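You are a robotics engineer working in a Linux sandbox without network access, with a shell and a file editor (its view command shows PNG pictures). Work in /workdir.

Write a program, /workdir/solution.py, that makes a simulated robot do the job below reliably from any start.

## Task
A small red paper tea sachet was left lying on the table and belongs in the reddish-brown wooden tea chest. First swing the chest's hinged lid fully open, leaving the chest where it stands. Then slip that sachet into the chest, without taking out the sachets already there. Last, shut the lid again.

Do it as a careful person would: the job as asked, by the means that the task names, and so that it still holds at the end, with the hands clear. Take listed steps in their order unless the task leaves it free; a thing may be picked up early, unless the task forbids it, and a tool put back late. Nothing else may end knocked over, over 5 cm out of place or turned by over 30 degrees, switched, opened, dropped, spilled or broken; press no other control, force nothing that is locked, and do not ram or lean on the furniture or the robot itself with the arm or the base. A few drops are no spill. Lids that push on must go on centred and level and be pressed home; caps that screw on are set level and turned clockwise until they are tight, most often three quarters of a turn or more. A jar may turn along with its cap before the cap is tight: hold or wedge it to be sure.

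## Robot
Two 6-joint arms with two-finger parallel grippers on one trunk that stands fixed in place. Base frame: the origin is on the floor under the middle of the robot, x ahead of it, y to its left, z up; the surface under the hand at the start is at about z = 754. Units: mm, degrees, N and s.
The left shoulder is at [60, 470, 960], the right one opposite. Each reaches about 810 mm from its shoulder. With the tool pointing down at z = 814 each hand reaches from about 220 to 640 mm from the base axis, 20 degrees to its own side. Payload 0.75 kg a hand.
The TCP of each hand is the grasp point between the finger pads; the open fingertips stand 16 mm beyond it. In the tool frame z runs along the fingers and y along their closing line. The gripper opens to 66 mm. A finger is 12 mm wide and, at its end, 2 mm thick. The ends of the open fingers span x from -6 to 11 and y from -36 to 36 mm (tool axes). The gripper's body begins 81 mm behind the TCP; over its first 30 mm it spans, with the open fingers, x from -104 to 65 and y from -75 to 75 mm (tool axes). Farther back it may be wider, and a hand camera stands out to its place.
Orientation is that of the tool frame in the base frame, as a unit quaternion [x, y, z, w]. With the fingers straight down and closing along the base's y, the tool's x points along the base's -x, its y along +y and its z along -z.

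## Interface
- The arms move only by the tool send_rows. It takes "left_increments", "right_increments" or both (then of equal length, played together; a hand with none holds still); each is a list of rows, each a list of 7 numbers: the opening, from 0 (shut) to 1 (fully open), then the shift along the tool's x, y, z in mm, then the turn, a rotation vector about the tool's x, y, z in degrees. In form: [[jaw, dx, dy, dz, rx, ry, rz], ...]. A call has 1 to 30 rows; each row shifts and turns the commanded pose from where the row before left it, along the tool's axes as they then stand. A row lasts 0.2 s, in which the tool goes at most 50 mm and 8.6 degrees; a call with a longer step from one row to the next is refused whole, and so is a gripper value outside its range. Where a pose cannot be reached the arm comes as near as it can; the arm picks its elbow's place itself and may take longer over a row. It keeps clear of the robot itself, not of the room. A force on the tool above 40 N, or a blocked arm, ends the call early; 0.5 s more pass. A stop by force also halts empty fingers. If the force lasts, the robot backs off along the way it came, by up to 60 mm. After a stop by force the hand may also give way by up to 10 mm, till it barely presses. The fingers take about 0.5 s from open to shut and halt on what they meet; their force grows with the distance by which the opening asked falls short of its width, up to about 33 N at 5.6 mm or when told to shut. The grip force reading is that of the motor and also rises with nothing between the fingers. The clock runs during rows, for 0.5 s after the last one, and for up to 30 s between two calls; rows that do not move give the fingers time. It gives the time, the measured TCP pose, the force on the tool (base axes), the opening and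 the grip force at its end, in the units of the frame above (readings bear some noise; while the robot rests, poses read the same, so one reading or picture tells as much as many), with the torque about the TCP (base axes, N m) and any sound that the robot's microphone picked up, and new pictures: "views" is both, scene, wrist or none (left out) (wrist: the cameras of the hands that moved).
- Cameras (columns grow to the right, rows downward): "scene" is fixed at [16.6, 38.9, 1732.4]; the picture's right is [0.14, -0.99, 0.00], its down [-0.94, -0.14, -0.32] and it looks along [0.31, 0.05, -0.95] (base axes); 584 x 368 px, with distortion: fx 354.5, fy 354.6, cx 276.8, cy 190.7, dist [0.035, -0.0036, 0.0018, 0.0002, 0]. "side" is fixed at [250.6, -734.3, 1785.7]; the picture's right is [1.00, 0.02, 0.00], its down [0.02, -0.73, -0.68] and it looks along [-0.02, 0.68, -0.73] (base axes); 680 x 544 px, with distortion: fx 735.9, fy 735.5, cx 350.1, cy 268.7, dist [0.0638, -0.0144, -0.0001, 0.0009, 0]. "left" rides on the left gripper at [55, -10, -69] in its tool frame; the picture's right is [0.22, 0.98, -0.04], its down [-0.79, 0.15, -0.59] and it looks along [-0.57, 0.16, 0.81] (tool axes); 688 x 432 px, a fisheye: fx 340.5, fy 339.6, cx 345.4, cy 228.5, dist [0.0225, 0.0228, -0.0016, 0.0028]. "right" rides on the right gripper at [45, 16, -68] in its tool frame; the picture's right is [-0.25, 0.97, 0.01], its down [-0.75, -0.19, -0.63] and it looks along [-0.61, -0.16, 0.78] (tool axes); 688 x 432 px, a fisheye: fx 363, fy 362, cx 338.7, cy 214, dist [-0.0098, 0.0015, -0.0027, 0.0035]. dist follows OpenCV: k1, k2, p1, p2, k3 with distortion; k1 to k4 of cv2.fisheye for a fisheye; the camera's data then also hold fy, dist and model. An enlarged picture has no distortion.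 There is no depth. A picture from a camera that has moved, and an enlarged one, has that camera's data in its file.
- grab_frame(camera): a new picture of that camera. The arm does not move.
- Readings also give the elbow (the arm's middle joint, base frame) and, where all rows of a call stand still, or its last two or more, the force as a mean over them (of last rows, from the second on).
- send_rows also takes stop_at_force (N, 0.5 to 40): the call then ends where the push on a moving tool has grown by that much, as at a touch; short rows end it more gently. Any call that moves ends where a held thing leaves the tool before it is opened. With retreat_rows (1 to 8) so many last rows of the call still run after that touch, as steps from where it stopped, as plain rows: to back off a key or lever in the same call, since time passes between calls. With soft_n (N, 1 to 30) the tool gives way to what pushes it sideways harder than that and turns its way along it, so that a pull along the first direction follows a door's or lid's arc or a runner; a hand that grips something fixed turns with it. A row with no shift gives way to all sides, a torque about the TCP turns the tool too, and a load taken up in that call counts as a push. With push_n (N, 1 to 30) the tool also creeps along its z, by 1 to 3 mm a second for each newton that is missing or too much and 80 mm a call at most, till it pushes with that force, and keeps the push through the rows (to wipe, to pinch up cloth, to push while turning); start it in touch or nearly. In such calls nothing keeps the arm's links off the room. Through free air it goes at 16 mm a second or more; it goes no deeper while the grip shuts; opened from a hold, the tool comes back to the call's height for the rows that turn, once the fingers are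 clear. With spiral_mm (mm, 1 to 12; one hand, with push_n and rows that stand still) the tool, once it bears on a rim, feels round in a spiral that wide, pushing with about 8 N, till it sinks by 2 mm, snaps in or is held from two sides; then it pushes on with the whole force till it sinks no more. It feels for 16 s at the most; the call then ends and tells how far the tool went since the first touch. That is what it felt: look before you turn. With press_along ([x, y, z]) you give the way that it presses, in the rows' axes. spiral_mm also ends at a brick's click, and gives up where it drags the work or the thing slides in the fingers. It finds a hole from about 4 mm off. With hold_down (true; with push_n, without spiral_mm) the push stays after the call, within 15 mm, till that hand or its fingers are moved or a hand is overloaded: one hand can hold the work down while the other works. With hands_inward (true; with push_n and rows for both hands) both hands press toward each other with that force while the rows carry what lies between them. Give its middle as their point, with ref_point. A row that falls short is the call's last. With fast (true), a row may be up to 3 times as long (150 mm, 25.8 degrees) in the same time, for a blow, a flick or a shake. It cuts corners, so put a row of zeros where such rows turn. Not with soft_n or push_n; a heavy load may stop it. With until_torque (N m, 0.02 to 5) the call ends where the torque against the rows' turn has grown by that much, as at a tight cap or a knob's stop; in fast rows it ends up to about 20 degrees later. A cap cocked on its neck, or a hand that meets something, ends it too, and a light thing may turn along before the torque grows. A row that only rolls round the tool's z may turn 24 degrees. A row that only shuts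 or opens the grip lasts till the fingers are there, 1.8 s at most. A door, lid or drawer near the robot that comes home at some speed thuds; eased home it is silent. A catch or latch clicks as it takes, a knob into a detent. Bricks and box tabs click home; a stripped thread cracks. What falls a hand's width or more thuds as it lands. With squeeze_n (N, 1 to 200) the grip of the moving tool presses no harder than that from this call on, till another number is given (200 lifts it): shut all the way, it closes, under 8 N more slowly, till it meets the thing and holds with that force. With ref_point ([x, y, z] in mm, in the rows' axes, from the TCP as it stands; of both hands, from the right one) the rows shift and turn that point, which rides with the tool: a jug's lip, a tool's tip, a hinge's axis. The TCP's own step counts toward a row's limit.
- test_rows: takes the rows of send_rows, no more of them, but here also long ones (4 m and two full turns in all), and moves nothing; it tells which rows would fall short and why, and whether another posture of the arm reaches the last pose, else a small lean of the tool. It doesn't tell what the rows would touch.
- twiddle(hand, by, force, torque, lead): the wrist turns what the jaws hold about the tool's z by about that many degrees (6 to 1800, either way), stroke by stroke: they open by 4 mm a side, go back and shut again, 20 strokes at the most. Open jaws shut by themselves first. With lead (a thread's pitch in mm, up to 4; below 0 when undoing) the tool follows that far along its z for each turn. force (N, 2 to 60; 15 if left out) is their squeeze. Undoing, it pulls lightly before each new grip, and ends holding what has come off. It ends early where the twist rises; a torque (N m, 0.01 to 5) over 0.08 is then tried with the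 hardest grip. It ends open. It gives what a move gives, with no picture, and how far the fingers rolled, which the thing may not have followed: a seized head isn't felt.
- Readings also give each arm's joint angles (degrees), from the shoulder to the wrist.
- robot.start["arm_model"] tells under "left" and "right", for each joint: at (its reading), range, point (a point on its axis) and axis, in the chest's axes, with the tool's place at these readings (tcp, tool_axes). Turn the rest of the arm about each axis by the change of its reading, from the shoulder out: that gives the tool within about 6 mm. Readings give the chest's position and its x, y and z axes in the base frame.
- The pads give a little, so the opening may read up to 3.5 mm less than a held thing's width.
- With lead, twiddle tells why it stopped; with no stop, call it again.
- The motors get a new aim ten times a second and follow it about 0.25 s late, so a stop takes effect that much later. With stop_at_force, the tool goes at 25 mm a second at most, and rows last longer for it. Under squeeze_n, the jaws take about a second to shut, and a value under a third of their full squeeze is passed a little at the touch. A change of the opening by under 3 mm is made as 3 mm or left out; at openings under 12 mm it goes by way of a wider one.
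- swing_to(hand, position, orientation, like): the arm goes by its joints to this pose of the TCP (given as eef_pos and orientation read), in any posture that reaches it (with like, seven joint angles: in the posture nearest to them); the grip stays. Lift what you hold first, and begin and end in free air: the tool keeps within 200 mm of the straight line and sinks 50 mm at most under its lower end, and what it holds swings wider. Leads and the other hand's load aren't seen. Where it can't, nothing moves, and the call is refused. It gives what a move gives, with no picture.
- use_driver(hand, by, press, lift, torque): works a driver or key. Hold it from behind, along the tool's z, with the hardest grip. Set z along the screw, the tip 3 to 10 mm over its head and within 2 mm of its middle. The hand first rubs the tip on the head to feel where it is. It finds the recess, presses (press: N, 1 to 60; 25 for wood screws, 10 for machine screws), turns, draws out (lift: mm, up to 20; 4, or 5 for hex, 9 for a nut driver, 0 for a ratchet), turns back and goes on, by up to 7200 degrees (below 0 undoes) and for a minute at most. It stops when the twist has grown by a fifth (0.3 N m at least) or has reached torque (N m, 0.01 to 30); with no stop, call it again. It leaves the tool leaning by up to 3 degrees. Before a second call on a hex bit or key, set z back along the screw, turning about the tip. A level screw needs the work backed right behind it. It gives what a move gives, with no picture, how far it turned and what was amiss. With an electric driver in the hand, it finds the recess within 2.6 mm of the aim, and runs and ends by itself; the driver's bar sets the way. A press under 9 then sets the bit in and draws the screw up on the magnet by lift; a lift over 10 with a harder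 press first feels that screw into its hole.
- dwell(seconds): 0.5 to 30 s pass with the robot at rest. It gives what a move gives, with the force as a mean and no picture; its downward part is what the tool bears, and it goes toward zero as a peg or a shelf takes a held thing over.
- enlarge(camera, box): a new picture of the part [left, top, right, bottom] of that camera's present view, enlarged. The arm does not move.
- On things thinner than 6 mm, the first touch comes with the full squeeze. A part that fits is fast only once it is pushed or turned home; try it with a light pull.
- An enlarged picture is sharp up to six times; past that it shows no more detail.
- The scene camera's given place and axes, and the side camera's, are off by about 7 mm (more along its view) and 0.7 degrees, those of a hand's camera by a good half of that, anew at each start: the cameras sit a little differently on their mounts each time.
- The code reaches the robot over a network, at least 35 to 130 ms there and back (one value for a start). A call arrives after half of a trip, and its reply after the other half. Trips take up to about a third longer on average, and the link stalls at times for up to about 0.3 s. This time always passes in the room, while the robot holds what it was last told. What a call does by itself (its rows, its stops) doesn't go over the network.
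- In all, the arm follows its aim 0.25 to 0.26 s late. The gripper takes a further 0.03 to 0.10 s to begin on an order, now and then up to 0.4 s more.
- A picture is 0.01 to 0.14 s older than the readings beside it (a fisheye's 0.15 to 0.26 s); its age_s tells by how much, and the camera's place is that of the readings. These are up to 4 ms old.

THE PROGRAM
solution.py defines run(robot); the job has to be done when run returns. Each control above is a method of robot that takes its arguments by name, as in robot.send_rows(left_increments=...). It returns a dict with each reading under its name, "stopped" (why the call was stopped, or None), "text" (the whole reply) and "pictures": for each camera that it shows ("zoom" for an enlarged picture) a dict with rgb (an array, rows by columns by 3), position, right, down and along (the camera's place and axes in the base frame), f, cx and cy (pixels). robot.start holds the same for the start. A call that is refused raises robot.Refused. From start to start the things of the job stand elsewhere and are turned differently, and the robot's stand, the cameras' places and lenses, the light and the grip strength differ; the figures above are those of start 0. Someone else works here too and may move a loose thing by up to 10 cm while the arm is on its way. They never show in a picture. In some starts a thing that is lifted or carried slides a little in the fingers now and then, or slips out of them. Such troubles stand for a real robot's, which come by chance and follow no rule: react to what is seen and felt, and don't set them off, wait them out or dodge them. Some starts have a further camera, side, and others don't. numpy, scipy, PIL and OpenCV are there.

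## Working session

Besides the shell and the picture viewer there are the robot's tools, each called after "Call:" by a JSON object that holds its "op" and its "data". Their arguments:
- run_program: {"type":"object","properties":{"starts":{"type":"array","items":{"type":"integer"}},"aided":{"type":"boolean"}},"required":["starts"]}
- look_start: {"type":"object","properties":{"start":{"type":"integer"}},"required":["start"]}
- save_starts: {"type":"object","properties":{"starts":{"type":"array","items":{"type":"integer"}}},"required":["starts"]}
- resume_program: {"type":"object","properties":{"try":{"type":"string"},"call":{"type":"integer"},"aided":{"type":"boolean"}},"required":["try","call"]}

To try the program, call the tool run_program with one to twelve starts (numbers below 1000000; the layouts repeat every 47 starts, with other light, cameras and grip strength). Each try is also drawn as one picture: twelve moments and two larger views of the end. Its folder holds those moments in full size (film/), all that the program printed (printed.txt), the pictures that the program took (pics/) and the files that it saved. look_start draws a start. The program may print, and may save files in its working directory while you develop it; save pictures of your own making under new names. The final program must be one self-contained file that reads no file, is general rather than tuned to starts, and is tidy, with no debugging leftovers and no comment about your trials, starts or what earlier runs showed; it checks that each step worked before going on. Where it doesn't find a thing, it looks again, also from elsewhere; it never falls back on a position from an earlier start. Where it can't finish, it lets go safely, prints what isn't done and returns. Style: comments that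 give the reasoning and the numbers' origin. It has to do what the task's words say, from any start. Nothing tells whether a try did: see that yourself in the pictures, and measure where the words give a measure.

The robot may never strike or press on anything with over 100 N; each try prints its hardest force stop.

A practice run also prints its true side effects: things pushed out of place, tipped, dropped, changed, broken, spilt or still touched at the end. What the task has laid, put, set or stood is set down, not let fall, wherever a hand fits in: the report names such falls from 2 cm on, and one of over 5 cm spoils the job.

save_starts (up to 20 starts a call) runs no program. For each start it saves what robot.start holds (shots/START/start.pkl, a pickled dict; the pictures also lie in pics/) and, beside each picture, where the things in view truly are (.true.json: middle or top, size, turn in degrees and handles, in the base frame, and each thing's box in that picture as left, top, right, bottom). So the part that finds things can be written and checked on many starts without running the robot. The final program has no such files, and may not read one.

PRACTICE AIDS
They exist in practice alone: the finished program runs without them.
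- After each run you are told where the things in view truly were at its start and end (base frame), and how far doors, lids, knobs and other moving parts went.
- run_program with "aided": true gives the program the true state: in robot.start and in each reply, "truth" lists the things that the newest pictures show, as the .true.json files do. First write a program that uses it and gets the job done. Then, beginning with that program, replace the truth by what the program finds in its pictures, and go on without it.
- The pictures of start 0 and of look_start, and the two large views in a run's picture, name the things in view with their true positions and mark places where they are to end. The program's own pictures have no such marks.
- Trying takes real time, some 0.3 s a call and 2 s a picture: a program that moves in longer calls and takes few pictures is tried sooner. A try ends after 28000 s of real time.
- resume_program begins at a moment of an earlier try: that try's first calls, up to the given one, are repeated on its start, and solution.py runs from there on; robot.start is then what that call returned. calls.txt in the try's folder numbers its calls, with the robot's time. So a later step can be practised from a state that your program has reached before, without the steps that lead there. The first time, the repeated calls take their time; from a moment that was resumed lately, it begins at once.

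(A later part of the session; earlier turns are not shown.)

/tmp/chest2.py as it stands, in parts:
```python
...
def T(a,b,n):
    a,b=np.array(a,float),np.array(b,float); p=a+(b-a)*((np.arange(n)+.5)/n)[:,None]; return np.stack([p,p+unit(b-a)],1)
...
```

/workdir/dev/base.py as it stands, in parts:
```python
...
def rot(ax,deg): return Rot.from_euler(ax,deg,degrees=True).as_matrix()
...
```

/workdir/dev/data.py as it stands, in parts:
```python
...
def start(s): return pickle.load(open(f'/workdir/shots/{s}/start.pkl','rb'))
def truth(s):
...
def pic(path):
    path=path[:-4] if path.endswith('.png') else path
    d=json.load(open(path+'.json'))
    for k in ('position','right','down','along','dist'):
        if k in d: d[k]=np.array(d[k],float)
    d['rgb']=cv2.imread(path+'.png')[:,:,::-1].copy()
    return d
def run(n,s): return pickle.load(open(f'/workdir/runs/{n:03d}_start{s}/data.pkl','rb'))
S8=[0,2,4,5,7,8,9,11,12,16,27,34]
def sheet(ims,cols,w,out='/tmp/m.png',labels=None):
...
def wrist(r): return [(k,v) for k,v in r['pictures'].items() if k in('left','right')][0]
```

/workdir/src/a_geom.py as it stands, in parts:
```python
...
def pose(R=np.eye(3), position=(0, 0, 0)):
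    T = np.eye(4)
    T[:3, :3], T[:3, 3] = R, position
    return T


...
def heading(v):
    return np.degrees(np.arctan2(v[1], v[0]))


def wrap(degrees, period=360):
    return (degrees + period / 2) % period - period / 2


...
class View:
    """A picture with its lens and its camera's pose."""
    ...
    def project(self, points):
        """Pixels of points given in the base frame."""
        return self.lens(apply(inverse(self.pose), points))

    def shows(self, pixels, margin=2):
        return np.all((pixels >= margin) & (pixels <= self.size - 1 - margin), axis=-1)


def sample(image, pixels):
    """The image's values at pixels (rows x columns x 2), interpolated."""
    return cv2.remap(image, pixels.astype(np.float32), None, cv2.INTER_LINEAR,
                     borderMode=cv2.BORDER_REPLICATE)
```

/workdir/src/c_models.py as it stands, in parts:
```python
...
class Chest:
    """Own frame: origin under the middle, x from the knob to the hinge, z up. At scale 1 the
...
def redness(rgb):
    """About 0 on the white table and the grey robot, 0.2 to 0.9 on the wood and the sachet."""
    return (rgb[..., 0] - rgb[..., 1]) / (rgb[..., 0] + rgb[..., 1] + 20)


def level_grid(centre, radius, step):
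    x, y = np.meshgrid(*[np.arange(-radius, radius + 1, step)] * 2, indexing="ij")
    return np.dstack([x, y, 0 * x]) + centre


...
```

```bash
cd /workdir && cat src/c_models.py && cat dev/data.py dev/vis.py && cat /tmp/a.py
```

```text
from b_fit import *  #SRC
# -------------------------------------------------------------------- shapes
# Proportions were measured on enlarged pictures. The chest and the sachet vary in size,
# so each carries a scale that is fitted anew.

JAWS = 66.0                         # the full opening
TIP = np.array([3.5, 0.0, 16.4])    # between the fingers' ends, in the tool frame
TABLE_Z = 750.0                     # only a first guess: the hand camera and touch do the rest
PLATFORM = ((-400, -700, 780), (175, 700, 833))     # the robot's own plate, as test_rows guards it


def finger_point(opening, side, x, back, out=0.0):
    """A point `back` mm behind a finger's end and `out` mm off its slanting inner face."""
    return x, side * (opening / 2 + 0.093 * back + out), TIP[2] - back


def finger_ticks(opening):
    """The fingers' edges that face the hand camera: end, two flanks, window, outer ridge."""
    lines = [((8.4, 0), (-1.5, 0), 1), ((8.4, 0), (17.4, 45), 2), ((-1.5, 0), (-18.5, 50), 2),
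             ((2.5, 17.6), (7.5, 42.6), 2), ((2.5, 17.6), (-7.9, 47.6), 2),
             ((8.4, 0, 2), (17.4, 45, 17.5), 2)]
    return np.concatenate([ticks(finger_point(opening, side, *a), finger_point(opening, side, *b), gap)
                           for side in (-1, 1) for a, b, gap in lines])


def finger_outline(opening, side, backs):
    """The four corners of a finger's cross-section at each distance behind its end."""
    knots = (0, 45, 70, 85)
    return np.array([finger_point(opening, side, np.interp(back, knots, xs), back,
                                  np.interp(back, knots, outs))
                     for back in backs for xs in ((8.4, 17.4, 32, 32), (-1.5, -17, -25, -28))
                     for outs in ((0, 0, 0, 0), (2, 17.5, 27, 34))])


def hand_outline(opening, camera):
    """Points on the whole hand: fingers, rail, the block opposite the camera, camera, wrist."""
    fingers = [finger_outline(opening, side, np.linspace(0, 85, 9)) for side in (-1, 1)]
    rail = [(x, y, -81) for x in (-28, 32) for y in (-75, 0, 75)]
    rest = [(x, y, z) for x, z in ((-104, -81), (-104, -120), (65, -81), (65, -110), (35, -150), (35, -200))
            for y in (-25, 25)]
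    lens = camera + 10 * np.r_[np.eye(3), -np.eye(3)]
    return np.concatenate(fingers + [rail, rest, lens])


def box_distance(points, low, high):
    """Distance of points from a box, negative inside it."""
    over = np.maximum(np.subtract(low, points), np.subtract(points, high))
    return np.linalg.norm(np.maximum(over, 0), axis=-1) + np.minimum(over.max(-1), 0)


def behind(points, eye, boxes):
    """Which points the boxes hide. These are shrunk a little so as not to hide their own edges."""
    sight, hidden = eye - points + 1e-9, np.zeros(len(points), bool)
    for low, high in boxes:
        a, b = (np.add(low, 1) - points) / sight, (np.subtract(high, 1) - points) / sight
        hidden |= np.maximum(np.minimum(a, b).max(1), 0) < np.maximum(a, b).min(1)
    return hidden


def frame_ticks(x0, x1, y, z):
    corners = [(x0, -y, z), (x0, y, z), (x1, y, z), (x1, -y, z)]
    return [ticks(corners[i - 1], corners[i], 7) for i in range(4)]


def box_ticks(x0, x1, y, z0, z1):
    # The short uprights alone fix the place along the chest, so their ticks stand closer.
    return (frame_ticks(x0, x1, y, z0) + frame_ticks(x0, x1, y, z1)
            + [ticks((x, side * y, z0), (x, side * y, z1), 3) for x in (x0, x1) for side in (-1, 1)])


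def tray_boxes(x0, x1, z0, z1, panel):
    """The four 6 mm walls and the panel of the chest's base or lid."""
    return [((x0, -150, z0), (x0 + 6, 150, z1)), ((x1 - 6, -150, z0), (x1, 150, z1)),
            ((x0, -150, z0), (x1, -144, z1)), ((x0, 144, z0), (x1, 150, z1)),
            ((x0, -150, panel), (x1, 150, panel + 6))]


class Chest:
    """Own frame: origin under the middle, x from the knob to the hinge, z up. At scale 1 the
    base is 155 x 300 x 45 and the lid 36 high. The lid's frame has its origin on the hinge."""

    HINGE = (77.5, 0, 45)
    OPEN = 92.0                             # the hinge's stop
    KNOB = np.array([-167.0, 0, 15.3])      # middle of its head, in the lid's frame
    KNOB_RADII = np.array([3.4, 6.7, 6.7])
    SLOTS = (-109, -36, 36, 109)            # y of the front compartments, each 69 wide
    DIVIDER = np.array([-16.5, 0, 43])      # the edge that the sachets lean on
    FLOOR = 6.0
    BASE_TICKS = np.concatenate(
        box_ticks(-77.2, 77.2, 149.7, 0.5, 44.7) + [ticks((-77.7, -150, 16.3), (-77.7, 150, 16.3), 7)]
        + [ticks((-71, y + side, 43), (71, y + side, 43), 8) for y in (-72, 0, 72) for side in (-2, 2)]
        + [ticks((x, -144, z), (x, 144, z), 7) for x, z in ((-12.5, 43), (-16.5, 7))])
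    LID_TICKS = np.concatenate(box_ticks(-154.7, -0.3, 149.7, 0.3, 35.2) + frame_ticks(-149, -6, 144, 29))

    def __init__(self, T, scale, angle):
        self.T, self.scale, self.angle = T, scale, angle
        self.yaw = heading(T[:3, 0])

    def lid(self, angle=None):
        return pose(rot("y", self.angle if angle is None else angle), self.HINGE)

    def world(self, points):
        return apply(self.T, np.multiply(points, self.scale))

    def own(self, points):
        return apply(inverse(self.T), points) / self.scale

    def knob(self, angle=None):
        return self.world(apply(self.lid(angle), self.KNOB))

    def distance(self, points):
        own = self.own(points)
        on_lid = apply(inverse(self.lid()), own)
        return self.scale * np.minimum(box_distance(own, (-77.5, -150, -20), (77.5, 150, 45)),
                                       box_distance(on_lid, (-171, -150, 0), (0, 150, 36)))

    def edges_from(self, eye):
        """A function from the lid's angle to the ticks (own frame) that are seen from the eye."""
        eye, to_lid = self.own(eye), inverse(self.lid())
        sight = unit((apply(to_lid, eye) - self.KNOB) / self.KNOB_RADII)
        across = unit(np.cross(sight, (0, 1, 0)))
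        turn = np.linspace(0, 2 * np.pi, 40, endpoint=False)[:, None, None] + [[0], [0.1]]
        knob = self.KNOB + self.KNOB_RADII * (np.cos(turn) * across + np.sin(turn) * np.cross(sight, across))
        solid = tray_boxes(-77.5, 77.5, 0, 45, 0) + [((-45, -140, 6), (-5, 140, 40))]
        if self.angle < 3:
            solid = [((-77.5, -150, 0), (77.5, 150, 80))]

        def seen(points):
            return ~(behind(points, eye, solid)
                     | behind(apply(to_lid, points), apply(to_lid, eye), tray_boxes(-155, 0, 0, 36, 30)))

        base = self.BASE_TICKS[seen(self.BASE_TICKS[:, 0])]
        lid = np.concatenate([self.LID_TICKS, knob])
        lid = lid[seen(apply(self.lid(), lid[:, 0]))]
        return lambda angle: np.concatenate([base, apply(self.lid(angle), lid)])


class Sachet:
    """Own frame: origin in the middle, x along its length, y across its width, z up."""

    SIZE = np.array([68.0, 60.0, 5.0])
    ROUNDING = 1.5

    def __init__(self, T, scale):
        self.T, self.scale = T, scale
        self.half = self.SIZE * scale / 2
        self.centre, self.yaw = T[:3, 3], heading(T[:3, 0])

    def corners(self, margin=0.0):
        signs = np.array([(1, 1, 0), (1, -1, 0), (-1, -1, 0), (-1, 1, 0)])
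        return apply(self.T, signs * (self.half + margin))

    def outline_from(self, eye):
        """Ticks (own frame, scale 1) round its silhouette, clockwise as the eye sees them."""
        eye = apply(inverse(self.T), eye) / self.scale
        core, sides = self.SIZE / 2 - self.ROUNDING, []
        for out in np.array([(1, 0, 0), (0, 1, 0), (-1, 0, 0), (0, -1, 0)]):
            beyond = (eye - out * core) @ out
            middle = (out - UP * np.sign(beyond)) * core + self.ROUNDING * unit(out * eye[2] - UP * beyond)
            along = np.cross(out, UP) * (core - 2)
            sides.append(ticks(middle - along, middle + along, 1.5))
        return np.concatenate(sides)


# ------------------------------------------------------------ finding things

def redness(rgb):
    """About 0 on the white table and the grey robot, 0.2 to 0.9 on the wood and the sachet."""
    return (rgb[..., 0] - rgb[..., 1]) / (rgb[..., 0] + rgb[..., 1] + 20)


def level_grid(centre, radius, step):
    x, y = np.meshgrid(*[np.arange(-radius, radius + 1, step)] * 2, indexing="ij")
    return np.dstack([x, y, 0 * x]) + centre


def red_rectangles(view, grid, size, full, count, ignore=None):
    """Places and yaws at which a red rectangle stands out from a paler rim, best first. The
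    picture is redrawn from above onto the grid, so that sizes are in mm. Redness counts up to
    `full`. The rim tells it from the chairs, the size from the napkin."""
    step, pixels = grid[1, 0, 0] - grid[0, 0, 0], view.project(grid)
    red = np.clip(redness(sample(view.rgb, pixels)) / full, 0, 1)
    red[~view.shows(pixels)] = 0.2
    if ignore is not None:
        red[ignore] = 0.1
    rim = min(size) / 6
    patch = level_grid(np.zeros(3), step * np.ceil((np.hypot(*size) / 2 + 1.5 * rim) / step), step)
    yaws, scores = np.arange(-90, 90, 7.5), []
    for yaw in yaws:
        outside = (np.abs(patch @ rot("z", yaw))[..., :2] - np.divide(size, 2)).max(2)
        inner, outer = outside < 0, (outside > 0) & (outside < rim)
        scores.append(cv2.filter2D(red, -1, inner / inner.sum() - outer / outer.sum()))
    best, best_yaw, found = np.max(scores, 0), yaws[np.argmax(scores, 0)], []
    while len(found) < count and best.max() > 0.08:
        at = np.unravel_index(best.argmax(), best.shape)
        found.append(pose(rot("z", best_yaw[at]), grid[at]))
        best[np.linalg.norm(grid - grid[at], axis=2) < min(size) * 0.8] = 0
    return found


def fit_chest(edges, guess, shift, turn, size, swing):
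    """The chest as a fixed camera sees it, and the share of its edges that are borne out. The
    numbers say how far off the guess may be. Tilt takes up the camera's 0.7 degrees."""
    to_camera, sigma = inverse(edges.view.pose), [shift, shift, 0.01, 0.5, 0.5, turn, size, swing]
    chest = guess
    for tries in (6, 2):    # the second round knows better which edges are hidden
        shape, start = chest.edges_from(edges.view.pose[:3, 3]), chest.T
        x, share = edges.fit(lambda x: apply(to_camera @ nudged(start, x), shape(x[7]) * x[6]),
                             [0, 0, 0, 0, 0, 0, chest.scale, chest.angle], sigma, tries)
        chest = Chest(pose(rot("z", chest.yaw + x[5]), start[:3, 3] + x[:3]), x[6], x[7])
    return chest, share


def red_edges(view, sachet):
    """Edges into red, scaled by how red the sachet is in this light."""
    inside = view.project(apply(sachet.T, level_grid(np.zeros(3), 24, 4)))
    red = view.rgb[..., 0] - view.rgb[..., 1]
    return Edges(view, red * 100 / max(np.percentile(sample(red, inside), 75), 25), faint=5.0)


def fit_sachet(view, guess):
    """A sachet that lies level, and the share of its outline that is borne out. It is nearly
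    square, so both ways round are tried."""
    edges, to_camera, found = red_edges(view, guess), inverse(view.pose), []
    for quarter in (0, 90):
        start = guess.T @ pose(rot("z", quarter))
        shape = Sachet(start, guess.scale).outline_from(view.pose[:3, 3])
        x, share = edges.fit(lambda x: apply(to_camera @ nudged(start, x), shape * x[6]),
                             [0, 0, 0, 0, 0, 0, guess.scale], [4, 4, 0.01, 0.01, 0.01, 6, 0.03], 3)
        found.append((Sachet(nudged(start, x), x[6]), share))
    return max(found, key=lambda f: f[1])


import json,pickle,glob,numpy as np,cv2
def start(s): return pickle.load(open(f'/workdir/shots/{s}/start.pkl','rb'))
def truth(s):
    th={}
    for ss in {s,s%47,s%47+47}:
      for f in glob.glob(f'/workdir/shots/{ss}/pics/*.true.json'):
        for t in json.load(open(f))['things']:
            th[(t['name'],tuple(t.get('centre',t.get('top',[]))))]=t
    th=list(th.values())
    lid=[t for t in th if t['name']=='tea chest lid'][0]
    ch=([t for t in th if t['name']=='tea chest']+[None])[0]
    sa=[t for t in th if t['name']=='tea sachet' and t['tilt']==0][0]
    return dict(lid=lid,chest=ch,sachet=sa,all=th)
def pic(path):
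    path=path[:-4] if path.endswith('.png') else path
    d=json.load(open(path+'.json'))
    for k in ('position','right','down','along','dist'):
        if k in d: d[k]=np.array(d[k],float)
    d['rgb']=cv2.imread(path+'.png')[:,:,::-1].copy()
    return d
def run(n,s): return pickle.load(open(f'/workdir/runs/{n:03d}_start{s}/data.pkl','rb'))
S8=[0,2,4,5,7,8,9,11,12,16,27,34]
def sheet(ims,cols,w,out='/tmp/m.png',labels=None):
    o=[]
    for i,im in enumerate(ims):
        im=cv2.resize(np.ascontiguousarray(im[:,:,::-1]),(w,int(im.shape[0]*w/im.shape[1])),interpolation=cv2.INTER_AREA if w<im.shape[1] else cv2.INTER_CUBIC)
        if labels is not None: cv2.putText(im,str(labels[i]),(4,16),0,0.5,(0,0,0),3);cv2.putText(im,str(labels[i]),(4,16),0,0.5,(0,255,255),1)
        o.append(im)
    rows=[]
    for i in range(0,len(o),cols):
        r=o[i:i+cols]; h=max(x.shape[0] for x in r)
        rows.append(np.hstack([np.pad(x,((0,h-x.shape[0]),(0,0),(0,0))) for x in r]+[np.zeros((h,w,3),np.uint8)]*(cols-len(r))))
    cv2.imwrite(out,np.vstack(rows))
def wrist(r): return [(k,v) for k,v in r['pictures'].items() if k in('left','right')][0]
import cv2,numpy as np
def draw(view,pts,col=(0,255,0),im=None,sc=2,borne=None):
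    if im is None: im=cv2.resize(view.rgb.astype(np.uint8),None,fx=sc,fy=sc,interpolation=cv2.INTER_CUBIC)
    px=view.lens(pts[:,0] if pts.ndim==3 else pts)
    for i,p in enumerate(px):
        if np.all(np.abs(p)<5000): cv2.circle(im,(int(((p[0]+.5)*sc-.5)*16),int(((p[1]+.5)*sc-.5)*16)),int(16*sc*.8),col if borne is None or borne[i]>.4 else (0,128,255),-1,cv2.LINE_AA,4)
    return im
import sys,time; sys.path.insert(0,'/workdir/dev'); sys.path.insert(0,'/workdir/src')
from data import *; from c_models import *; from vis import *
np.set_printoptions(precision=1,suppress=True,linewidth=200)
def tchest(st):
    t=truth(st); l=t['lid']; Rz=rot('z',heading(l['axis'])-90); s=t['chest']['size'][0]/300 if t['chest'] else t['sachet']['size'][1]/68
    return Chest(pose(Rz,np.array(l['pivot'])-Rz@[77.5*s,0,45*s]),s,l['now']),t['sachet']
E_=[]
for st in list(range(60))+[100+s for s in S8]:
    r=start(st) if st<100 else run(8,st-100)['park']; tc,ts=tchest(st%100)
    v=View(r['pictures']['scene']); e=Edges(v); t0=time.time()
    c=red_rectangles(v,level_grid((500,0,TABLE_Z+60),560,5),(170,310),.25,3)
    fs=[fit_chest(e,Chest(shifted(T,-60*UP),1,9),12,5,.05,8) for T in c]
    i=int(np.argmax([f[1] for f in fs])); ch=fs[i][0]
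    if st>=100: ch,q=fit_chest(Edges(View(run(8,st-100)['zchest']['pictures']['zoom'])),ch,4,1,.02,4); fs.append((ch,q))
    g=level_grid((450,0,TABLE_Z+2.5),450,3)
    ign=behind(ch.own(g.reshape(-1,3)),ch.own(v.pose[:3,3]),[((-80,-153,0),(80,153,85))]).reshape(g.shape[:2])
    c=red_rectangles(v,g,Sachet.SIZE[:2]*ch.scale,.8,3,ign)
    ss=[fit_sachet(v,Sachet(T,ch.scale)) for T in c]; j=int(np.argmax([f[1] for f in ss])); sa=ss[j][0]
    if st>=100: sa,q=fit_sachet(View(run(8,st-100)['zsachet']['pictures']['zoom']),sa); ss.append((sa,q))
    er=np.r_[(ch.T[:2,3]-tc.T[:2,3]),ch.yaw-tc.yaw,100*(ch.scale/tc.scale-1),ch.angle-tc.angle,sa.centre[:2]-ts['centre'][:2],wrap(sa.yaw-ts['yaw']-90,180),100*(sa.scale/ch.scale-1)]; E_.append(er)
    if st>=100 or i or j or (np.abs(er)>[30,30,3,4,4,30,30,5,4]).any() or fs[0][1]<.6: print(st,er,[round(float(f[1]),2) for f in fs],[round(float(f[1]),2) for f in ss],round(time.time()-t0,1))
print(np.median(E_,0),np.median(np.abs(E_),0))
```

```bash
cd /workdir && cat dev/base.py && cat /tmp/chest2.py /tmp/fing.py; nproc; free -g
```

```text
import numpy as np, cv2, pickle
from scipy.spatial.transform import Rotation as Rot

def unit(v):
    v=np.asarray(v,float); return v/np.linalg.norm(v)

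def project(cam,P):
    P=np.atleast_2d(np.asarray(P,float))-cam['position']
    x,y,z=P@cam['right'],P@cam['down'],P@cam['along']
    fx,fy=cam['f'],cam.get('fy',cam['f']); d=cam.get('dist')
    if cam.get('model')=='fisheye':
        r=np.hypot(x,y)+1e-12; t=np.arctan2(r,z)
        td=t*(1+d[0]*t**2+d[1]*t**4+d[2]*t**6+d[3]*t**8)
        u,v=td*x/r,td*y/r
    else:
        u,v=x/z,y/z
        if d is not None and len(d):
            r2=u*u+v*v; k=1+d[0]*r2+d[1]*r2**2+d[4]*r2**3
            u,v=u*k+2*d[2]*u*v+d[3]*(r2+2*u*u),v*k+d[2]*(r2+2*v*v)+2*d[3]*u*v
    return np.stack([fx*u+cam['cx'],fy*v+cam['cy']],-1)

def down(yaw,pitch=0):
    return (Rot.from_euler('z',yaw,degrees=True)*Rot.from_euler('y',180-pitch,degrees=True)).as_matrix()

np.set_printoptions(precision=1,suppress=True,linewidth=200)
def pose(R,p):
    T=np.eye(4); T[:3,:3]=R; T[:3,3]=p; return T
def rot(ax,deg): return Rot.from_euler(ax,deg,degrees=True).as_matrix()
def rotvec(R): return Rot.from_matrix(R).as_rotvec(degrees=True)
class Arm:
    def __init__(s,robot,name,r=None):
        s.robot,s.name=robot,name; s.r=r or robot.start; s.cmd=s.read(); s.jaw=s.r[name+'_opening']/66
        s.jaw=min(1,s.jaw)
    def read(s): return pose(Rot.from_quat(s.r[s.name+'_orientation']).as_matrix(),s.r[s.name+'_eef_pos'])
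    def log(s,tag=''):
        T=s.read()
        print(tag,s.name,'t',s.r['clock'],'pos',T[:3,3],'err',T[:3,3]-s.cmd[:3,3],rotvec(T[:3,:3]@s.cmd[:3,:3].T),'F',s.r[s.name+'_wrist_force'],'open',s.r[s.name+'_opening'],s.r[s.name+'_grasp_force'],'q',s.r[s.name+'_joint angles'],s.r['stopped'] or '',[l for l in s.r['text'].split('\n') if not l.startswith(('left_','right_','clock','chest','left joints','right joints'))] or '')
    def swing(s,T,**k):
        s.r=s.robot.swing_to(hand=s.name,position=T[:3,3].tolist(),orientation=Rot.from_matrix(T[:3,:3]).as_quat().tolist(),**k); s.cmd=T.copy(); s.log('swing'); return s.r
    def go(s,Ts,jaw=None,step=30,turn=7,still=0,tag='go',**k):
        if jaw is not None: s.jaw=jaw
        if isinstance(Ts,np.ndarray): Ts=[Ts]
        rows=[]; C=s.cmd
        for T in Ts:
            d=T[:3,3]-C[:3,3]; w=rotvec(C[:3,:3].T@T[:3,:3]); n=max(1,int(np.ceil(max(np.linalg.norm(d)/step,np.linalg.norm(w)/turn))))
            R=C[:3,:3]
            for i in range(n):
                rows.append([float(s.jaw),*(R.T@d/n).tolist(),*(w/n).tolist()]); R=R@Rot.from_rotvec(w/n,degrees=True).as_matrix()
            C=T
        rows+=[[float(s.jaw),0,0,0,0,0,0]]*still
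        s.cmd=C.copy()
        for i in range(0,len(rows),30):
            s.r=s.robot.send_rows(**{s.name+'_increments':rows[i:i+30]},**k)
            if s.r['stopped']: break
        s.log(tag); return s.r
def shift(T,d):
    T=T.copy(); T[:3,3]+=d; return T
def zoom(robot,cam,P,w):
    c=robot.start['pictures'][cam]; u,v=project(c,P)[0]; H,W=c['rgb'].shape[:2]; h=w*H/W
    u=np.clip(u,w,W-w); v=np.clip(v,h,H-h)
    return robot.enlarge(camera=cam,box=[int(u-w),int(v-h),int(u+w),int(v+h)])
UP,FORE,HAND,OFF=np.hypot(300,60),300.,200.,np.degrees(np.arctan2(60,300))
def fk(name,q):
    m=-1 if name=='left' else 1; S=np.array([60,-470.*m,960])
    R1=rot('z',m*q[0]); R3=R1@rot('y',q[1]+q[2]); R=R3@rot('z',m*q[3])@rot('y',q[4])@rot('z',m*q[5])
    return pose(R,S+UP*(R1@rot('y',q[1]+OFF))[:,2]+FORE*R3[:,2]+HAND*R[:,2])
def ik(name,T):
    m=-1 if name=='left' else 1; S=np.array([60,-470.*m,960])
    w=T[:3,3]-HAND*T[:3,2]-S; d=np.linalg.norm(w)
    a=np.degrees(np.arctan2(w[1],w[0])); lean=np.degrees(np.arccos(w[2]/d))
    q2=lean-np.degrees(np.arccos(np.clip((UP**2+d*d-FORE**2)/(2*UP*d),-1,1)))-OFF
    q23=lean+np.degrees(np.arccos(np.clip((FORE**2+d*d-UP**2)/(2*FORE*d),-1,1)))
    e=Rot.from_matrix((rot('z',a)@rot('y',q23)).T@T[:3,:3]).as_euler('ZYZ',degrees=True)
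    return np.array([m*a,q2,q23-q2,m*e[0],e[1],m*e[2]])
def wrist_r(name,q): return UP*np.sin(np.radians(q[1]+OFF))+FORE*np.sin(np.radians(q[1]+q[2]))
def between(A,B,step=25,turn=6):
    d=B[:3,3]-A[:3,3]; w=rotvec(A[:3,:3].T@B[:3,:3]); n=max(1,int(np.ceil(max(np.linalg.norm(d)/step,np.linalg.norm(w)/turn))))
    return [pose(A[:3,:3]@Rot.from_rotvec(w*i/n,degrees=True).as_matrix(),A[:3,3]+d*i/n) for i in range(1,n+1)]
def move(a,Ts,step=25,tag='move',**k):
    if isinstance(Ts,np.ndarray): Ts=[Ts]
    C=a.read(); path=[]
    for T in Ts: path+=between(C,T,step); C=T
    q0=ik(a.name,a.read()); out=[]; way=getattr(a,'way',np.zeros(6))
    for T in path:
        q=ik(a.name,T); way=np.clip(way+(q-q0)/0.15,-1,1); q0=q
        hi=np.array([.17,-.1,.25,.1,.25,.2]); lo=np.array([-.14,-wrist_r(a.name,q)/190,-.85,-.45,-.35,-.12])
        out.append(fk(a.name,q+(hi+lo)/2+way*(hi-lo)/2))
    a.way=way; a.want=C
    return a.go(out,step=45,turn=8,tag=tag,**k)
def log(s,tag=''):
    T=s.read(); W=getattr(s,'want',s.cmd) if tag!='swing' else s.cmd
    print(tag,s.name[0],s.r['clock'],T[:3,3],'err',T[:3,3]-W[:3,3],rotvec(T[:3,:3]@W[:3,:3].T),'F',s.r[s.name+'_wrist_force'],'open',s.r[s.name+'_opening'],s.r[s.name+'_grasp_force'],s.r['stopped'] or '',[l for l in s.r['text'].split('\n') if not l.startswith(('left_','right_','clock','chest','left joints','right joints'))] or '')
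Arm.log=log
def at(R,P,G=(2,0,10)): return pose(R,np.array(P)-R@np.array(G))
def reach(name,T):
    m=-1 if name=='left' else 1
    return np.linalg.norm(T[:3,3]-HAND*T[:3,2]-[60,-470.*m,960])
def like(name,T): return np.insert(ik(name,T),2,0).tolist()
def quiet():
    import builtins; f=open('log.txt','w'); p=builtins.print
    builtins.print=lambda *a,**k:p(*a,file=f,flush=True)
import sys; sys.path.insert(0,'/workdir/dev'); sys.path.insert(0,'/workdir/src')
from data import *; from b_fit import *; from vis import *
from scipy.optimize import least_squares
np.set_printoptions(precision=1,suppress=True,linewidth=200)
def tool(r,h): return pose(Rotation.from_quat(r[h+'_orientation']).as_matrix(),r[h+'_eef_pos'])
def T(a,b,n):
    a,b=np.array(a,float),np.array(b,float); p=a+(b-a)*((np.arange(n)+.5)/n)[:,None]; return np.stack([p,p+unit(b-a)],1)
def fpt(op,s,x,back,out=0): return (x,s*(op/2+.093*back+out),16.4-back)
def finger(op):
    o=[]
    for s in (-1,1):
        for a,b in (((8.4,0),(-1.5,0)),((8.4,0),(17.4,45)),((-1.5,0),(-18.5,50)),((2.5,17.6),(8.5,47.6)),((2.5,17.6),(-7.9,47.6)),((8.4,0,2),(17.4,45,17.5))):
            o.append(ticks(fpt(op,s,*a),fpt(op,s,*b),1 if a[1]==b[1] else 2))
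    return np.concatenate(o)
def hide(e,C,op):
    for s in (-1,1):
        for part in (((9,-2,-1,3),(18,-17,45,18)),((24,-17,45,19),(32,-28,80,34))):
            P=np.array([fpt(op,s,x,b,o) for x0,x1,b,w in part for x in (x0,x1) for o in (-1,w)])
            P=(P[:,None,None]+(P[None,:,None]-P[:,None,None])*np.linspace(0,1,5)[:,None]).reshape(-1,3)
            cv2.fillConvexPoly(e.hidden,cv2.convexHull(np.clip(e.view.lens(apply(inverse(C),P)),-3e3,3e3).astype(np.int32)),1)
names='hl t0 t1 tp ty kx kz kr ka dx dz dw wall bev ceil'.split()
def rect(x0,x1,y,z): return [T((x0,-y,z),(x0,y,z),40),T((x1,-y,z),(x1,y,z),40),T((x0,-y,z),(x1,-y,z),24),T((x0,y,z),(x1,y,z),24)]
def box(x0,x1,y,z0,z1): return rect(x0,x1,y,z0)+rect(x0,x1,y,z1)+[T((x,s*y,z0),(x,s*y,z1),12) for x in (x0,x1) for s in (1,-1)]
def blocked(P,eye,lo,hi):
    d=eye-P; t0=(np.array(lo)+1.5-P)/d; t1=(np.array(hi)-1.5-P)/d
    return np.maximum(np.minimum(t0,t1).max(1),0)<np.maximum(t0,t1).min(1)
def parts(g):
    hl,t0,t1,tp,ty,kx,kz,kr,ka,dx,dz,dw,wall,b,ceil=g
    base=box(-77.5+b,77.5-b,150-b,b,45-b)+rect(-77.5+wall,77.5-wall,150-wall,45)+[T((-77.5-tp,-ty,z),(-77.5-tp,ty,z),40) for z in (t0,t1)]+[T((-77.5-tp,y,t0),(-77.5-tp,y,t1),5) for y in (-ty,ty)]
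    base+=[T((-71,y+s*dw,dz),(71,y+s*dw,dz),16) for y in (-72,0,72) for s in (-1,1)]+[T((dx+s*dw,-144,z),(dx+s*dw,144,z),40) for s,z in ((1,dz),(-1,7))]
    lid=box(-155+b,-b,150-b,b,hl-b)+rect(-155+wall,-wall,150-wall,0)+rect(-155+wall,-wall,150-wall,ceil)
    return np.concatenate(base),np.concatenate(lid)
def model(g,a,eye,pp=None):
    base,lid=pp or parts(g); kx,kz,kr,ka=g[5:9]; H=pose(rot('y',a),(77.5,0,45)); r=np.array([ka,kr,kr]); c=np.array([kx,0,kz])
    n=unit((apply(inverse(H),eye)-c)/r); e1=unit(np.cross(n,[0,1,0])); e2=np.cross(n,e1); t=(np.arange(40)*np.pi/20)[:,None,None]+np.array([0,.1])[:,None]
    return np.concatenate([base,apply(H,np.concatenate([lid,c+r*(np.cos(t)*e1+np.sin(t)*e2)]))])
def visible(P,a,eye):
    H=inverse(pose(rot('y',a),(77.5,0,45))); P=P[:,0]; b=np.zeros(len(P),bool)
    tray=lambda x0,x1,z0,z1,f0,f1:[((x0,-150,z0),(x0+6,150,z1)),((x1-6,-150,z0),(x1,150,z1)),((x0,-150,z0),(x1,-144,z1)),((x0,144,z0),(x1,150,z1)),((x0,-150,f0),(x1,150,f1))]
    for lo,hi in tray(-77.5,77.5,0,45,0,6)+[((-55,-68,6),(-5,142,64))]: b|=blocked(P,eye,lo,hi)
    for lo,hi in tray(-155,0,0,36,30,36): b|=blocked(apply(H,P),apply(H,eye),lo,hi)
    if a<3: b|=blocked(P,eye,(-77.5,-150,0),(77.5,150,80))
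    return ~b
g=np.array([36,2,15,1,149,-166,15,7,4,-16,44,1.7,6,.5,30.])
items=[]
def addw(name,r,p,Tc,s,a,op,r0):
    v0=View(r0['pictures']['left']); C=inverse(tool(r0,'left'))@v0.pose; F=finger(66)
    d,q=Edges(v0).fit(lambda d:apply(inverse(nudged(C,d)),F),np.zeros(6),[4,4,4,.4,.4,.4]); C2=nudged(C,d)
    v=View(p); e=Edges(v); hide(e,C2,op); items.append((name,e,v.pose@inverse(C),C2,Tc,s,a,[10,10,10,3,3,3]))
for st in S8:
    r=run(8,st); t=truth(st); l=t['lid']; ax=unit(l['axis']); Rz=rot('z',heading(ax)-90); z=t['sachet']['foot_top_z'][0]
    s=t['chest']['size'][0]/300 if t['chest'] else t['sachet']['size'][1]/68
    Tc=pose(Rz,np.array(l['pivot'])-Rz@[77.5*s,0,45*s])
    for k in ('k90','k40'): addw((st,k),r[k],r[k]['pictures']['left'],Tc,s,l['now'],66,r['park'])
    v=View(r['zchest']['pictures']['zoom']); items.append(((st,'z'),Edges(v),pose(np.eye(3),Tc[:3,3]),inverse(pose(np.eye(3),Tc[:3,3]))@v.pose,Tc,s,l['now'],[15,15,12,.7,.7,.7]))
for f,o,a in (('020_zoom',(459,235,745),88.9),('021_zoom',(459,235,745),88.9),('006_left',(446,225,745),0),('015_left',(459,235,745),88.9)):
    p=pic('/workdir/runs/007_start1/pics/'+f); Tc=pose(rot('z',6.5),o)
    if 'left' in f: addw((1,f),None,p,Tc,.97,a,40,start(1))
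    else: v=View(p); items.append(((1,f),Edges(v),pose(np.eye(3),o),inverse(pose(np.eye(3),o))@v.pose,Tc,.97,a,[15,15,12,.7,.7,.7]))
for it in range(3):
    obs=[];D=[];ims=[]
    for name,e,W,C,Tc,s,a,sig in items:
        d=np.zeros(6)
        for k in range(2):
            eye=apply(inverse(Tc),(nudged(W,d)@C)[:3,3])/s; P=model(g,a,eye); vis=visible(P,a,eye); P=P[vis]*s
            m=lambda d:apply(inverse(nudged(W,d)@C)@Tc,P)
            if k==0: d,q=e.fit(m,d,sig)
            else: d=e.refine(m,d,np.zeros(6),np.array(sig))
        D.append(d)
        if it==2: print(name,d,round(q,2)); ims.append(draw(e.view,m(d),borne=e.support(m,d)[0])); ims[-1][cv2.resize(cv2.Canny((e.hidden*255).astype(np.uint8),50,100),None,fx=2,fy=2)>0]=255,0,255
        at,n,pl,w,seen=e._across(m,d,6); sc_=w*np.exp(-.5*(pl/(3 if it<2 else 2))**2); j=sc_.argmax(1); ok=sc_.max(1)>.35
        obs.append((e.view,W,C,Tc,s,a,eye,np.flatnonzero(vis)[ok],(at+n*pl[np.arange(len(j)),j][:,None])[ok],n[ok]))
    ng=len(g); SG=np.array([i[-1] for i in items])
    def res(x):
        gg=x[:ng]; pp=parts(gg); d=x[ng:].reshape(-1,6)
        return np.concatenate([((v.lens(apply(inverse(nudged(W,d[i])@C)@Tc,model(gg,a,eye,pp)[ok,0]*s))-p)*n).sum(1) for i,(v,W,C,Tc,s,a,eye,ok,p,n) in enumerate(obs)]+[(d/SG).ravel(),gg-g])
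    from scipy.sparse import lil_matrix
    x0=np.r_[g,np.ravel(D)]; Sp=lil_matrix((len(res(x0)),len(x0))); Sp[:,:ng]=1; r0=0
    for i,o in enumerate(obs): Sp[r0:r0+len(o[-1]),ng+6*i:ng+6*i+6]=1; r0+=len(o[-1])
    for i in range(6*len(obs)): Sp[r0+i,ng+i]=1
    x=least_squares(res,x0,loss='soft_l1',f_scale=.7,max_nfev=15,x_scale='jac',jac_sparsity=Sp); g=x.x[:ng]; print(dict(zip(names,g.round(1).tolist())),np.median(np.abs(x.fun)))
sheet([ims[i] for i in (0,4,9,12,21,24,-4,-3,-1)],3,620)
import sys; sys.path.insert(0,'/workdir/dev'); sys.path.insert(0,'/workdir/src')
from data import *; from b_fit import *; from vis import *
from scipy.optimize import least_squares
np.set_printoptions(precision=3,suppress=True,linewidth=200)
def tool(r,h): return pose(Rotation.from_quat(r[h+'_orientation']).as_matrix(),r[h+'_eef_pos'])
# g: gap0, slope, xa, za, xb, zb, ma, mb, xc, zc, mc, md, oy, omy, omx
def finger(g,op):
    out=[]
    for s,gg in zip((-1,1),g.reshape(2,15)):
        g0,k,xa,za,xb,zb,ma,mb,xc,zc,mc,md,oy,omy,kx=gg
        P=lambda x,z,dy=0:[x,s*(op/2+g0+k*(16-z)+kx*x+dy),z]
        def T(a,b,n):
            a,b=np.array(a),np.array(b); p=a+(b-a)*((np.arange(n)+.5)/n)[:,None]; return np.stack([p,p+unit(b-a)],1)
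        out+=[T(P(xa,za),P(xb,zb),10),T(P(xa,za),P(xa+ma*45,za-45),22),T(P(xb,zb),P(xb+mb*50,zb-50),25),T(P(xc,zc),P(xc+mc*30,zc-30),15),T(P(xc,zc),P(xc+md*30,zc-30),15),T(P(xa,za,oy),P(xa+ma*45,za-45,oy+omy*45),22)]
    return np.concatenate(out)
r=run(8,4); v=View(r['s30z']['pictures']['zoom']); C=inverse(tool(r['s30'],'left'))@v.pose; sc=688/900
Lp=np.array([(213,473),(212,527),(167,560),(0,630),(35,900),(0,705),(5,900),(0,513),(207,471)])*sc; Rp=np.array([(564,558),(544,595),(580,643),(738,750),(560,900),(720,836),(586,900),(830,770),(570,558)])*sc
def res(x):
    g=x[:30]; F=v.lens(apply(inverse(shifted(C,x[30:])),finger(g,66)))[:,0]; o=[]
    for F1,P in ((F[:109],Lp),(F[109:],Rp)):
        segs=np.split(F1,np.cumsum([10,22,25,15,15]))
        for sg,ids in zip(segs,((0,1),(0,3),(1,4),(2,5),(2,6),(7,8))):
            n=unit(sg[-1]-sg[0])[::-1]*[-1,1]; o+=[(P[i]-sg[0])@n for i in ids]
    return np.r_[o,x[30:]/3,g[::15]*3,g[14::15]*100,g[3::15]-g[5::15],(g[1::15]-.08)*100,(g[:15]-g[15:])[[2,3,4,5,9]]]
x=least_squares(res,[0,.05,5,20,-5,20,.3,-.2,3,0,.3,-.2,2,.2,0]*2+[0,0,0]);  g=x.x[:30]
items=[]; g=np.array([-.25,.095,8.6,16.1,-1.3,16.1,.196,-.35,2.6,-1.3,.196,-.357,2,.345,0]*2)
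for s in S8:
    r=run(8,s); h=wrist(r['s30'])[0]; v=View(r['s30z']['pictures']['zoom']); items.append([(s,h,'z'),[(Edges(v),inverse(tool(r['s30'],h))@v.pose,66)]])
    for h in ('left','right'):
        v=View(r['park']['pictures'][h]); items.append([(s,h),[(Edges(v),inverse(tool(r['park'],h))@v.pose,66)]])
for s in (0,1,5):
    r=start(s); v=View(r['pictures']['left']); C=inverse(tool(r,'left'))@v.pose
    fs=sorted(glob.glob(f'/workdir/runs/007_start{s}/pics/*left.png'))
    items.append([(s,'multi'),[(Edges(v),C,66)]+[(Edges(View(pic(fs[i]))),C,o) for i,o in ((1,40),(7,40),(8,40))+(((5,0),(6,0)) if s==5 else ())]])
for it in range(4):
    obs=[];D=[]
    for i,(name,ps) in enumerate(items):
        e,C,op=ps[0]; F=finger(g,op); d,q=e.fit(lambda d:apply(inverse(nudged(C,d)),F),np.zeros(6),[4,4,4,.4,.4,.4]); D.append(d)
        if it==3: print(round(q,2),end=' ')
        for e,C,op in ps:
            F=finger(g,op); m=lambda d:apply(inverse(nudged(C,d)),F)
            d2,_=e.fit(m,d,[1,1,1.5,.4,.4,.4],2)
            at,n,pl,w,seen=e._across(m,d2,6); sc_=w*np.exp(-.5*(pl/(4 if it<2 else 2.5))**2); j=sc_.argmax(1); ok=sc_.max(1)>.35
            obs.append((i,e.view,C,op,ok,(at+n*pl[np.arange(len(j)),j][:,None])[ok],n[ok]))
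    def res(x):
        g=x[:30]; d=x[30:].reshape(-1,6); Fs={o:finger(g,o)[:,0] for o in (0,40,66)}
        return np.concatenate([((v.lens(apply(inverse(nudged(C,d[i])),Fs[op][ok]))-p)*n).sum(1) for i,v,C,op,ok,p,n in obs]+[(d/[4,4,4,.4,.4,.4]).ravel()])
    x=least_squares(res,np.r_[g,np.ravel(D)],loss='soft_l1',f_scale=.7,max_nfev=10,x_scale='jac'); g=x.x[:30]; it==3 and print(g.reshape(2,15),np.median(np.abs(x.fun)))
D=x.x[30:].reshape(-1,6); print(D.mean(0),D.std(0))
ims=[]
for i in (3,6,33,len(items)-1):
    e,C,op=items[i][1][-1]; ims.append(draw(e.view,apply(inverse(nudged(C,D[i])),finger(g,op)))[-864:])
sheet(ims,2,700)
2
               total        used        free      shared  buff/cache   available
Mem:               3           0           3           0           0           3
Swap:              0           0           0
```

```bash
cd /workdir && cat > /tmp/v.py <<'E'
import sys; sys.path.insert(0,'/workdir/dev')
from data import *
r=run(8,4)
ims=[r['park']['pictures']['scene'],r['zchest']['pictures']['zoom'],wrist(r['s90'])[1],wrist(r['s30'])[1],r['k40']['pictures']['left'],pic('runs/007_start1/pics/021_zoom')]
sheet([i['rgb'] for i in ims],3,600)
print(r['s30']['text'])
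print({k:v for k,v in r['s30']['pictures']['left'].items() if k!='rgb'})
print(start(0).keys())
E
python3 /tmp/v.py
```

```text
clock: 8.3
left_eef_pos: [332.9, 89.7, 789.1]
left_orientation: [0.174, 0.985, 0.003, 0.0]
left_wrist_force: [3.4, -5.1, 5.3]
left_torque: [0.3, 0.16, -0.02]
left_opening: 66.0
left_grasp_force: 0.0
left_joint angles: [54.4, 36.6, 0.0, 89.5, -0.2, 54.2, 34.5]
left_elbow: [192.0, 286.0, 1166.0]
right_eef_pos: [242.9, -419.1, 1076.9]
right_orientation: [-0.001, 1.0, -0.002, -0.005]
right_wrist_force: [9.6, 1.4, 5.0]
right_torque: [0.19, -0.28, 0.0]
right_opening: 66.0
right_grasp_force: 0.0
right_joint angles: [15.6, -31.6, 0.0, 115.8, 0.0, 96.4, 15.4]
right_elbow: [-42.1, -499.0, 1247.0]
left joints allow a turn about the tool's z of: [210.0, -140.0]
chest position: [0.1, -0.0, 960.0]
chest axes: [[1.0, 0.0, 0.0], [0.0, 1.0, 0.0], [0.0, 0.0, 1.0]]
{'position': array([275.7,  97.6, 859.8]), 'right': array([0.0794, 0.9967, 0.0207]), 'down': array([ 0.7494, -0.0733,  0.6581]), 'along': array([ 0.6573, -0.0367, -0.7527]), 'f': 331.6, 'cx': 334.0, 'cy': 223.4, 'fy': 330.7, 'dist': array([ 0.026 , -0.0013, -0.0034,  0.0024]), 'model': 'fisheye', 'age_s': 0.18}
dict_keys(['stopped', 'text', 'clock', 'left_eef_pos', 'left_orientation', 'left_wrist_force', 'left_torque', 'left_opening', 'left_grasp_force', 'left_joint angles', 'left_elbow', 'right_eef_pos', 'right_orientation', 'right_wrist_force', 'right_torque', 'right_opening', 'right_grasp_force', 'right_joint angles', 'right_elbow', 'chest position', 'chest axes', 'pictures', 'arm_model'])
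```

View /tmp/m.png

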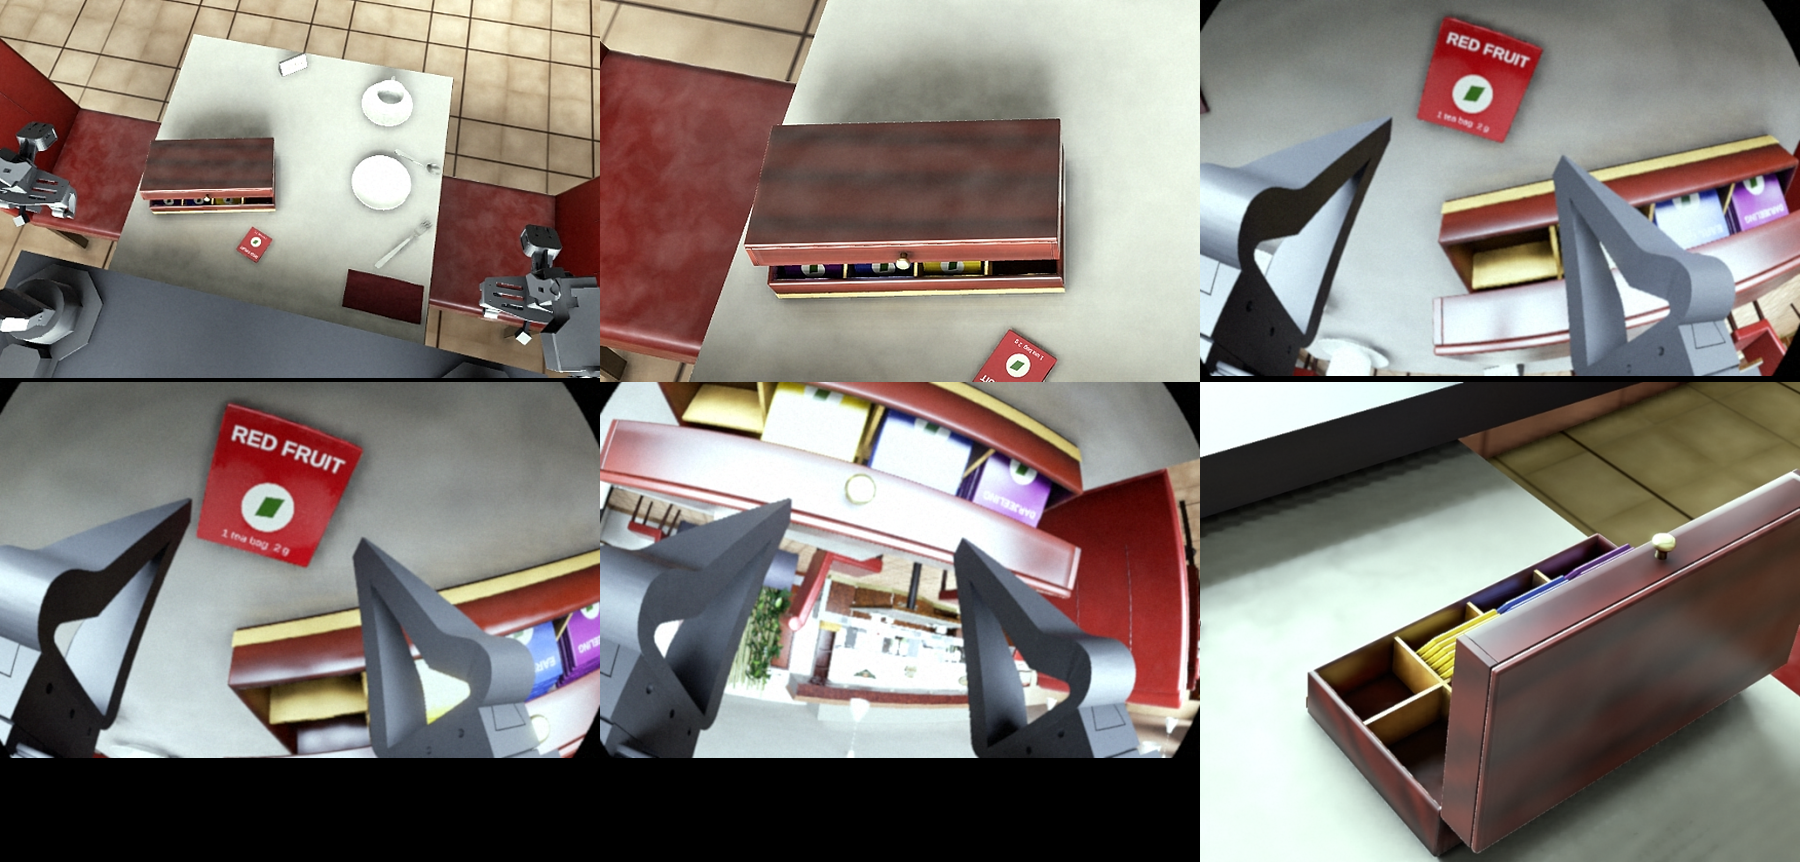

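```bash
cd /workdir && cp /tmp/a.py dev/t_scene_old.py; cp /tmp/chest2.py /tmp/fing.py dev/ && cat >> dev/data.py <<'E'
def tchest(st):
    from c_models import Chest,rot,heading,pose
    t=truth(st%47); l=t['lid']; Rz=rot('z',heading(l['axis'])-90); s=t['chest']['size'][0]/300 if t['chest'] else t['sachet']['size'][1]/68
    return Chest(pose(Rz,np.array(l['pivot'])-Rz@[77.5*s,0,45*s]),s,l['now']),t['sachet']
E
cat > /tmp/b.py <<'E'
import sys,time; sys.path.insert(0,'/workdir/dev'); sys.path.insert(0,'/workdir/src')
from data import *; from c_models import *; from vis import *
np.set_printoptions(precision=2,suppress=True,linewidth=200)
def rr(view, grid, size, full, count, ignore=None):
    step, pixels = grid[1, 0, 0] - grid[0, 0, 0], view.project(grid)
    rgb = sample(view.rgb, pixels); shown=view.shows(pixels)
    low=rgb.min(2); pale=rgb[shown&(low>=np.percentile(low[shown],70))&(low<=np.percentile(low[shown],90))]
    w=np.median(pale,0); rgb=rgb*w.mean()/w
    red = np.clip((redness(rgb)-0.03) / full, 0, 1)
    warm = np.clip(redness(rgb[...,::2]) / full, 0, 1)
    red[~shown] = 0.2; warm[~shown]=0.5
    rim = min(size) / 4
    patch = level_grid(np.zeros(3), step * np.ceil((np.hypot(*size) / 2 + 1.5 * rim) / step), step)
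    yaws, scores = np.arange(-90, 90, 7.5), []
    for yaw in yaws:
        outside = (np.abs(patch @ rot("z", yaw))[..., :2] - np.divide(size, 2)).max(2)
        inner, outer = outside < 0, (outside > 0) & (outside < rim)
        scores.append(cv2.filter2D(red, -1, inner / inner.sum()) - cv2.filter2D(warm, -1,outer / outer.sum()))
    best, best_yaw, found = np.max(scores, 0), yaws[np.argmax(scores, 0)], []
    while len(found) < count:
        at = np.unravel_index(best.argmax(), best.shape)
        found.append((pose(rot("z", best_yaw[at]), grid[at]),best[at]))
        best[np.linalg.norm(grid - grid[at], axis=2) < min(size) * 0.8] = -1
    return found,red,warm
o=[];ims=[]
for st in list(range(60))+[100+s for s in S8]:
    r=start(st) if st<100 else run(8,st-100)['park']; tc,ts=tchest(st%100)
    v=View(r['pictures']['scene'])
    c,red,warm=rr(v,level_grid((500,0,TABLE_Z+60),560,5),(175,315),.12,4)
    d=[np.linalg.norm(T[:2,3]-tc.T[:2,3]) for T,_ in c]; i=int(np.argmin(d))
    o.append((st,i,d[i],wrap(heading(c[i][0][:3,0])-tc.yaw,180),c[i][1],max(q for j,(_,q) in enumerate(c) if j!=i)))
    if o[-1][4]-o[-1][5]<.15 or d[i]>45: print(np.array(o[-1])); ims.append(v.rgb.astype(np.uint8))
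o=np.array(o); print(np.percentile(o,[0,10,50,90,100],axis=0))
if ims: sheet(ims[:12],4,450)
E
python3 /tmp/b.py
```

```text
[ 0.    0.   19.2   1.72  0.65  0.57]
[ 4.    0.   22.73  1.1   0.49  0.37]
[ 5.    0.   22.25  2.61  0.6   0.51]
[ 9.    0.   14.37  1.1   0.47  0.36]
[12.    1.   30.8  -0.02  0.33  0.63]
[23.    0.   15.71  4.03  0.53  0.52]
[25.    0.   53.56 -5.22  0.48  0.37]
[28.    0.   13.41 -2.29  0.44  0.43]
[29.    0.   17.11  4.07  0.65  0.53]
[30.    0.   18.64  0.15  0.72  0.7 ]
[33.    0.   14.53  0.    0.6   0.47]
[47.    3.   20.    1.72  0.33  0.47]
[51.    0.   19.52  1.1   0.57  0.46]
[52.    0.    3.11 -4.89  0.54  0.45]
[53.    0.    1.67 -4.57  0.62  0.49]
[54.    1.   23.75 -1.79  0.65  0.7 ]
[109.     0.    14.37   1.1    0.49   0.36]
[112.     1.    30.8   -0.02   0.36   0.64]
[[  0.     0.     1.67  -9.29   0.33   0.07]
 [  7.1    0.     7.88  -3.32   0.47   0.28]
 [ 35.5    0.    17.92   1.1    0.65   0.38]
 [106.8    0.    26.88   3.6    0.8    0.52]
 [134.     3.    53.56   6.38   0.88   0.7 ]]
```

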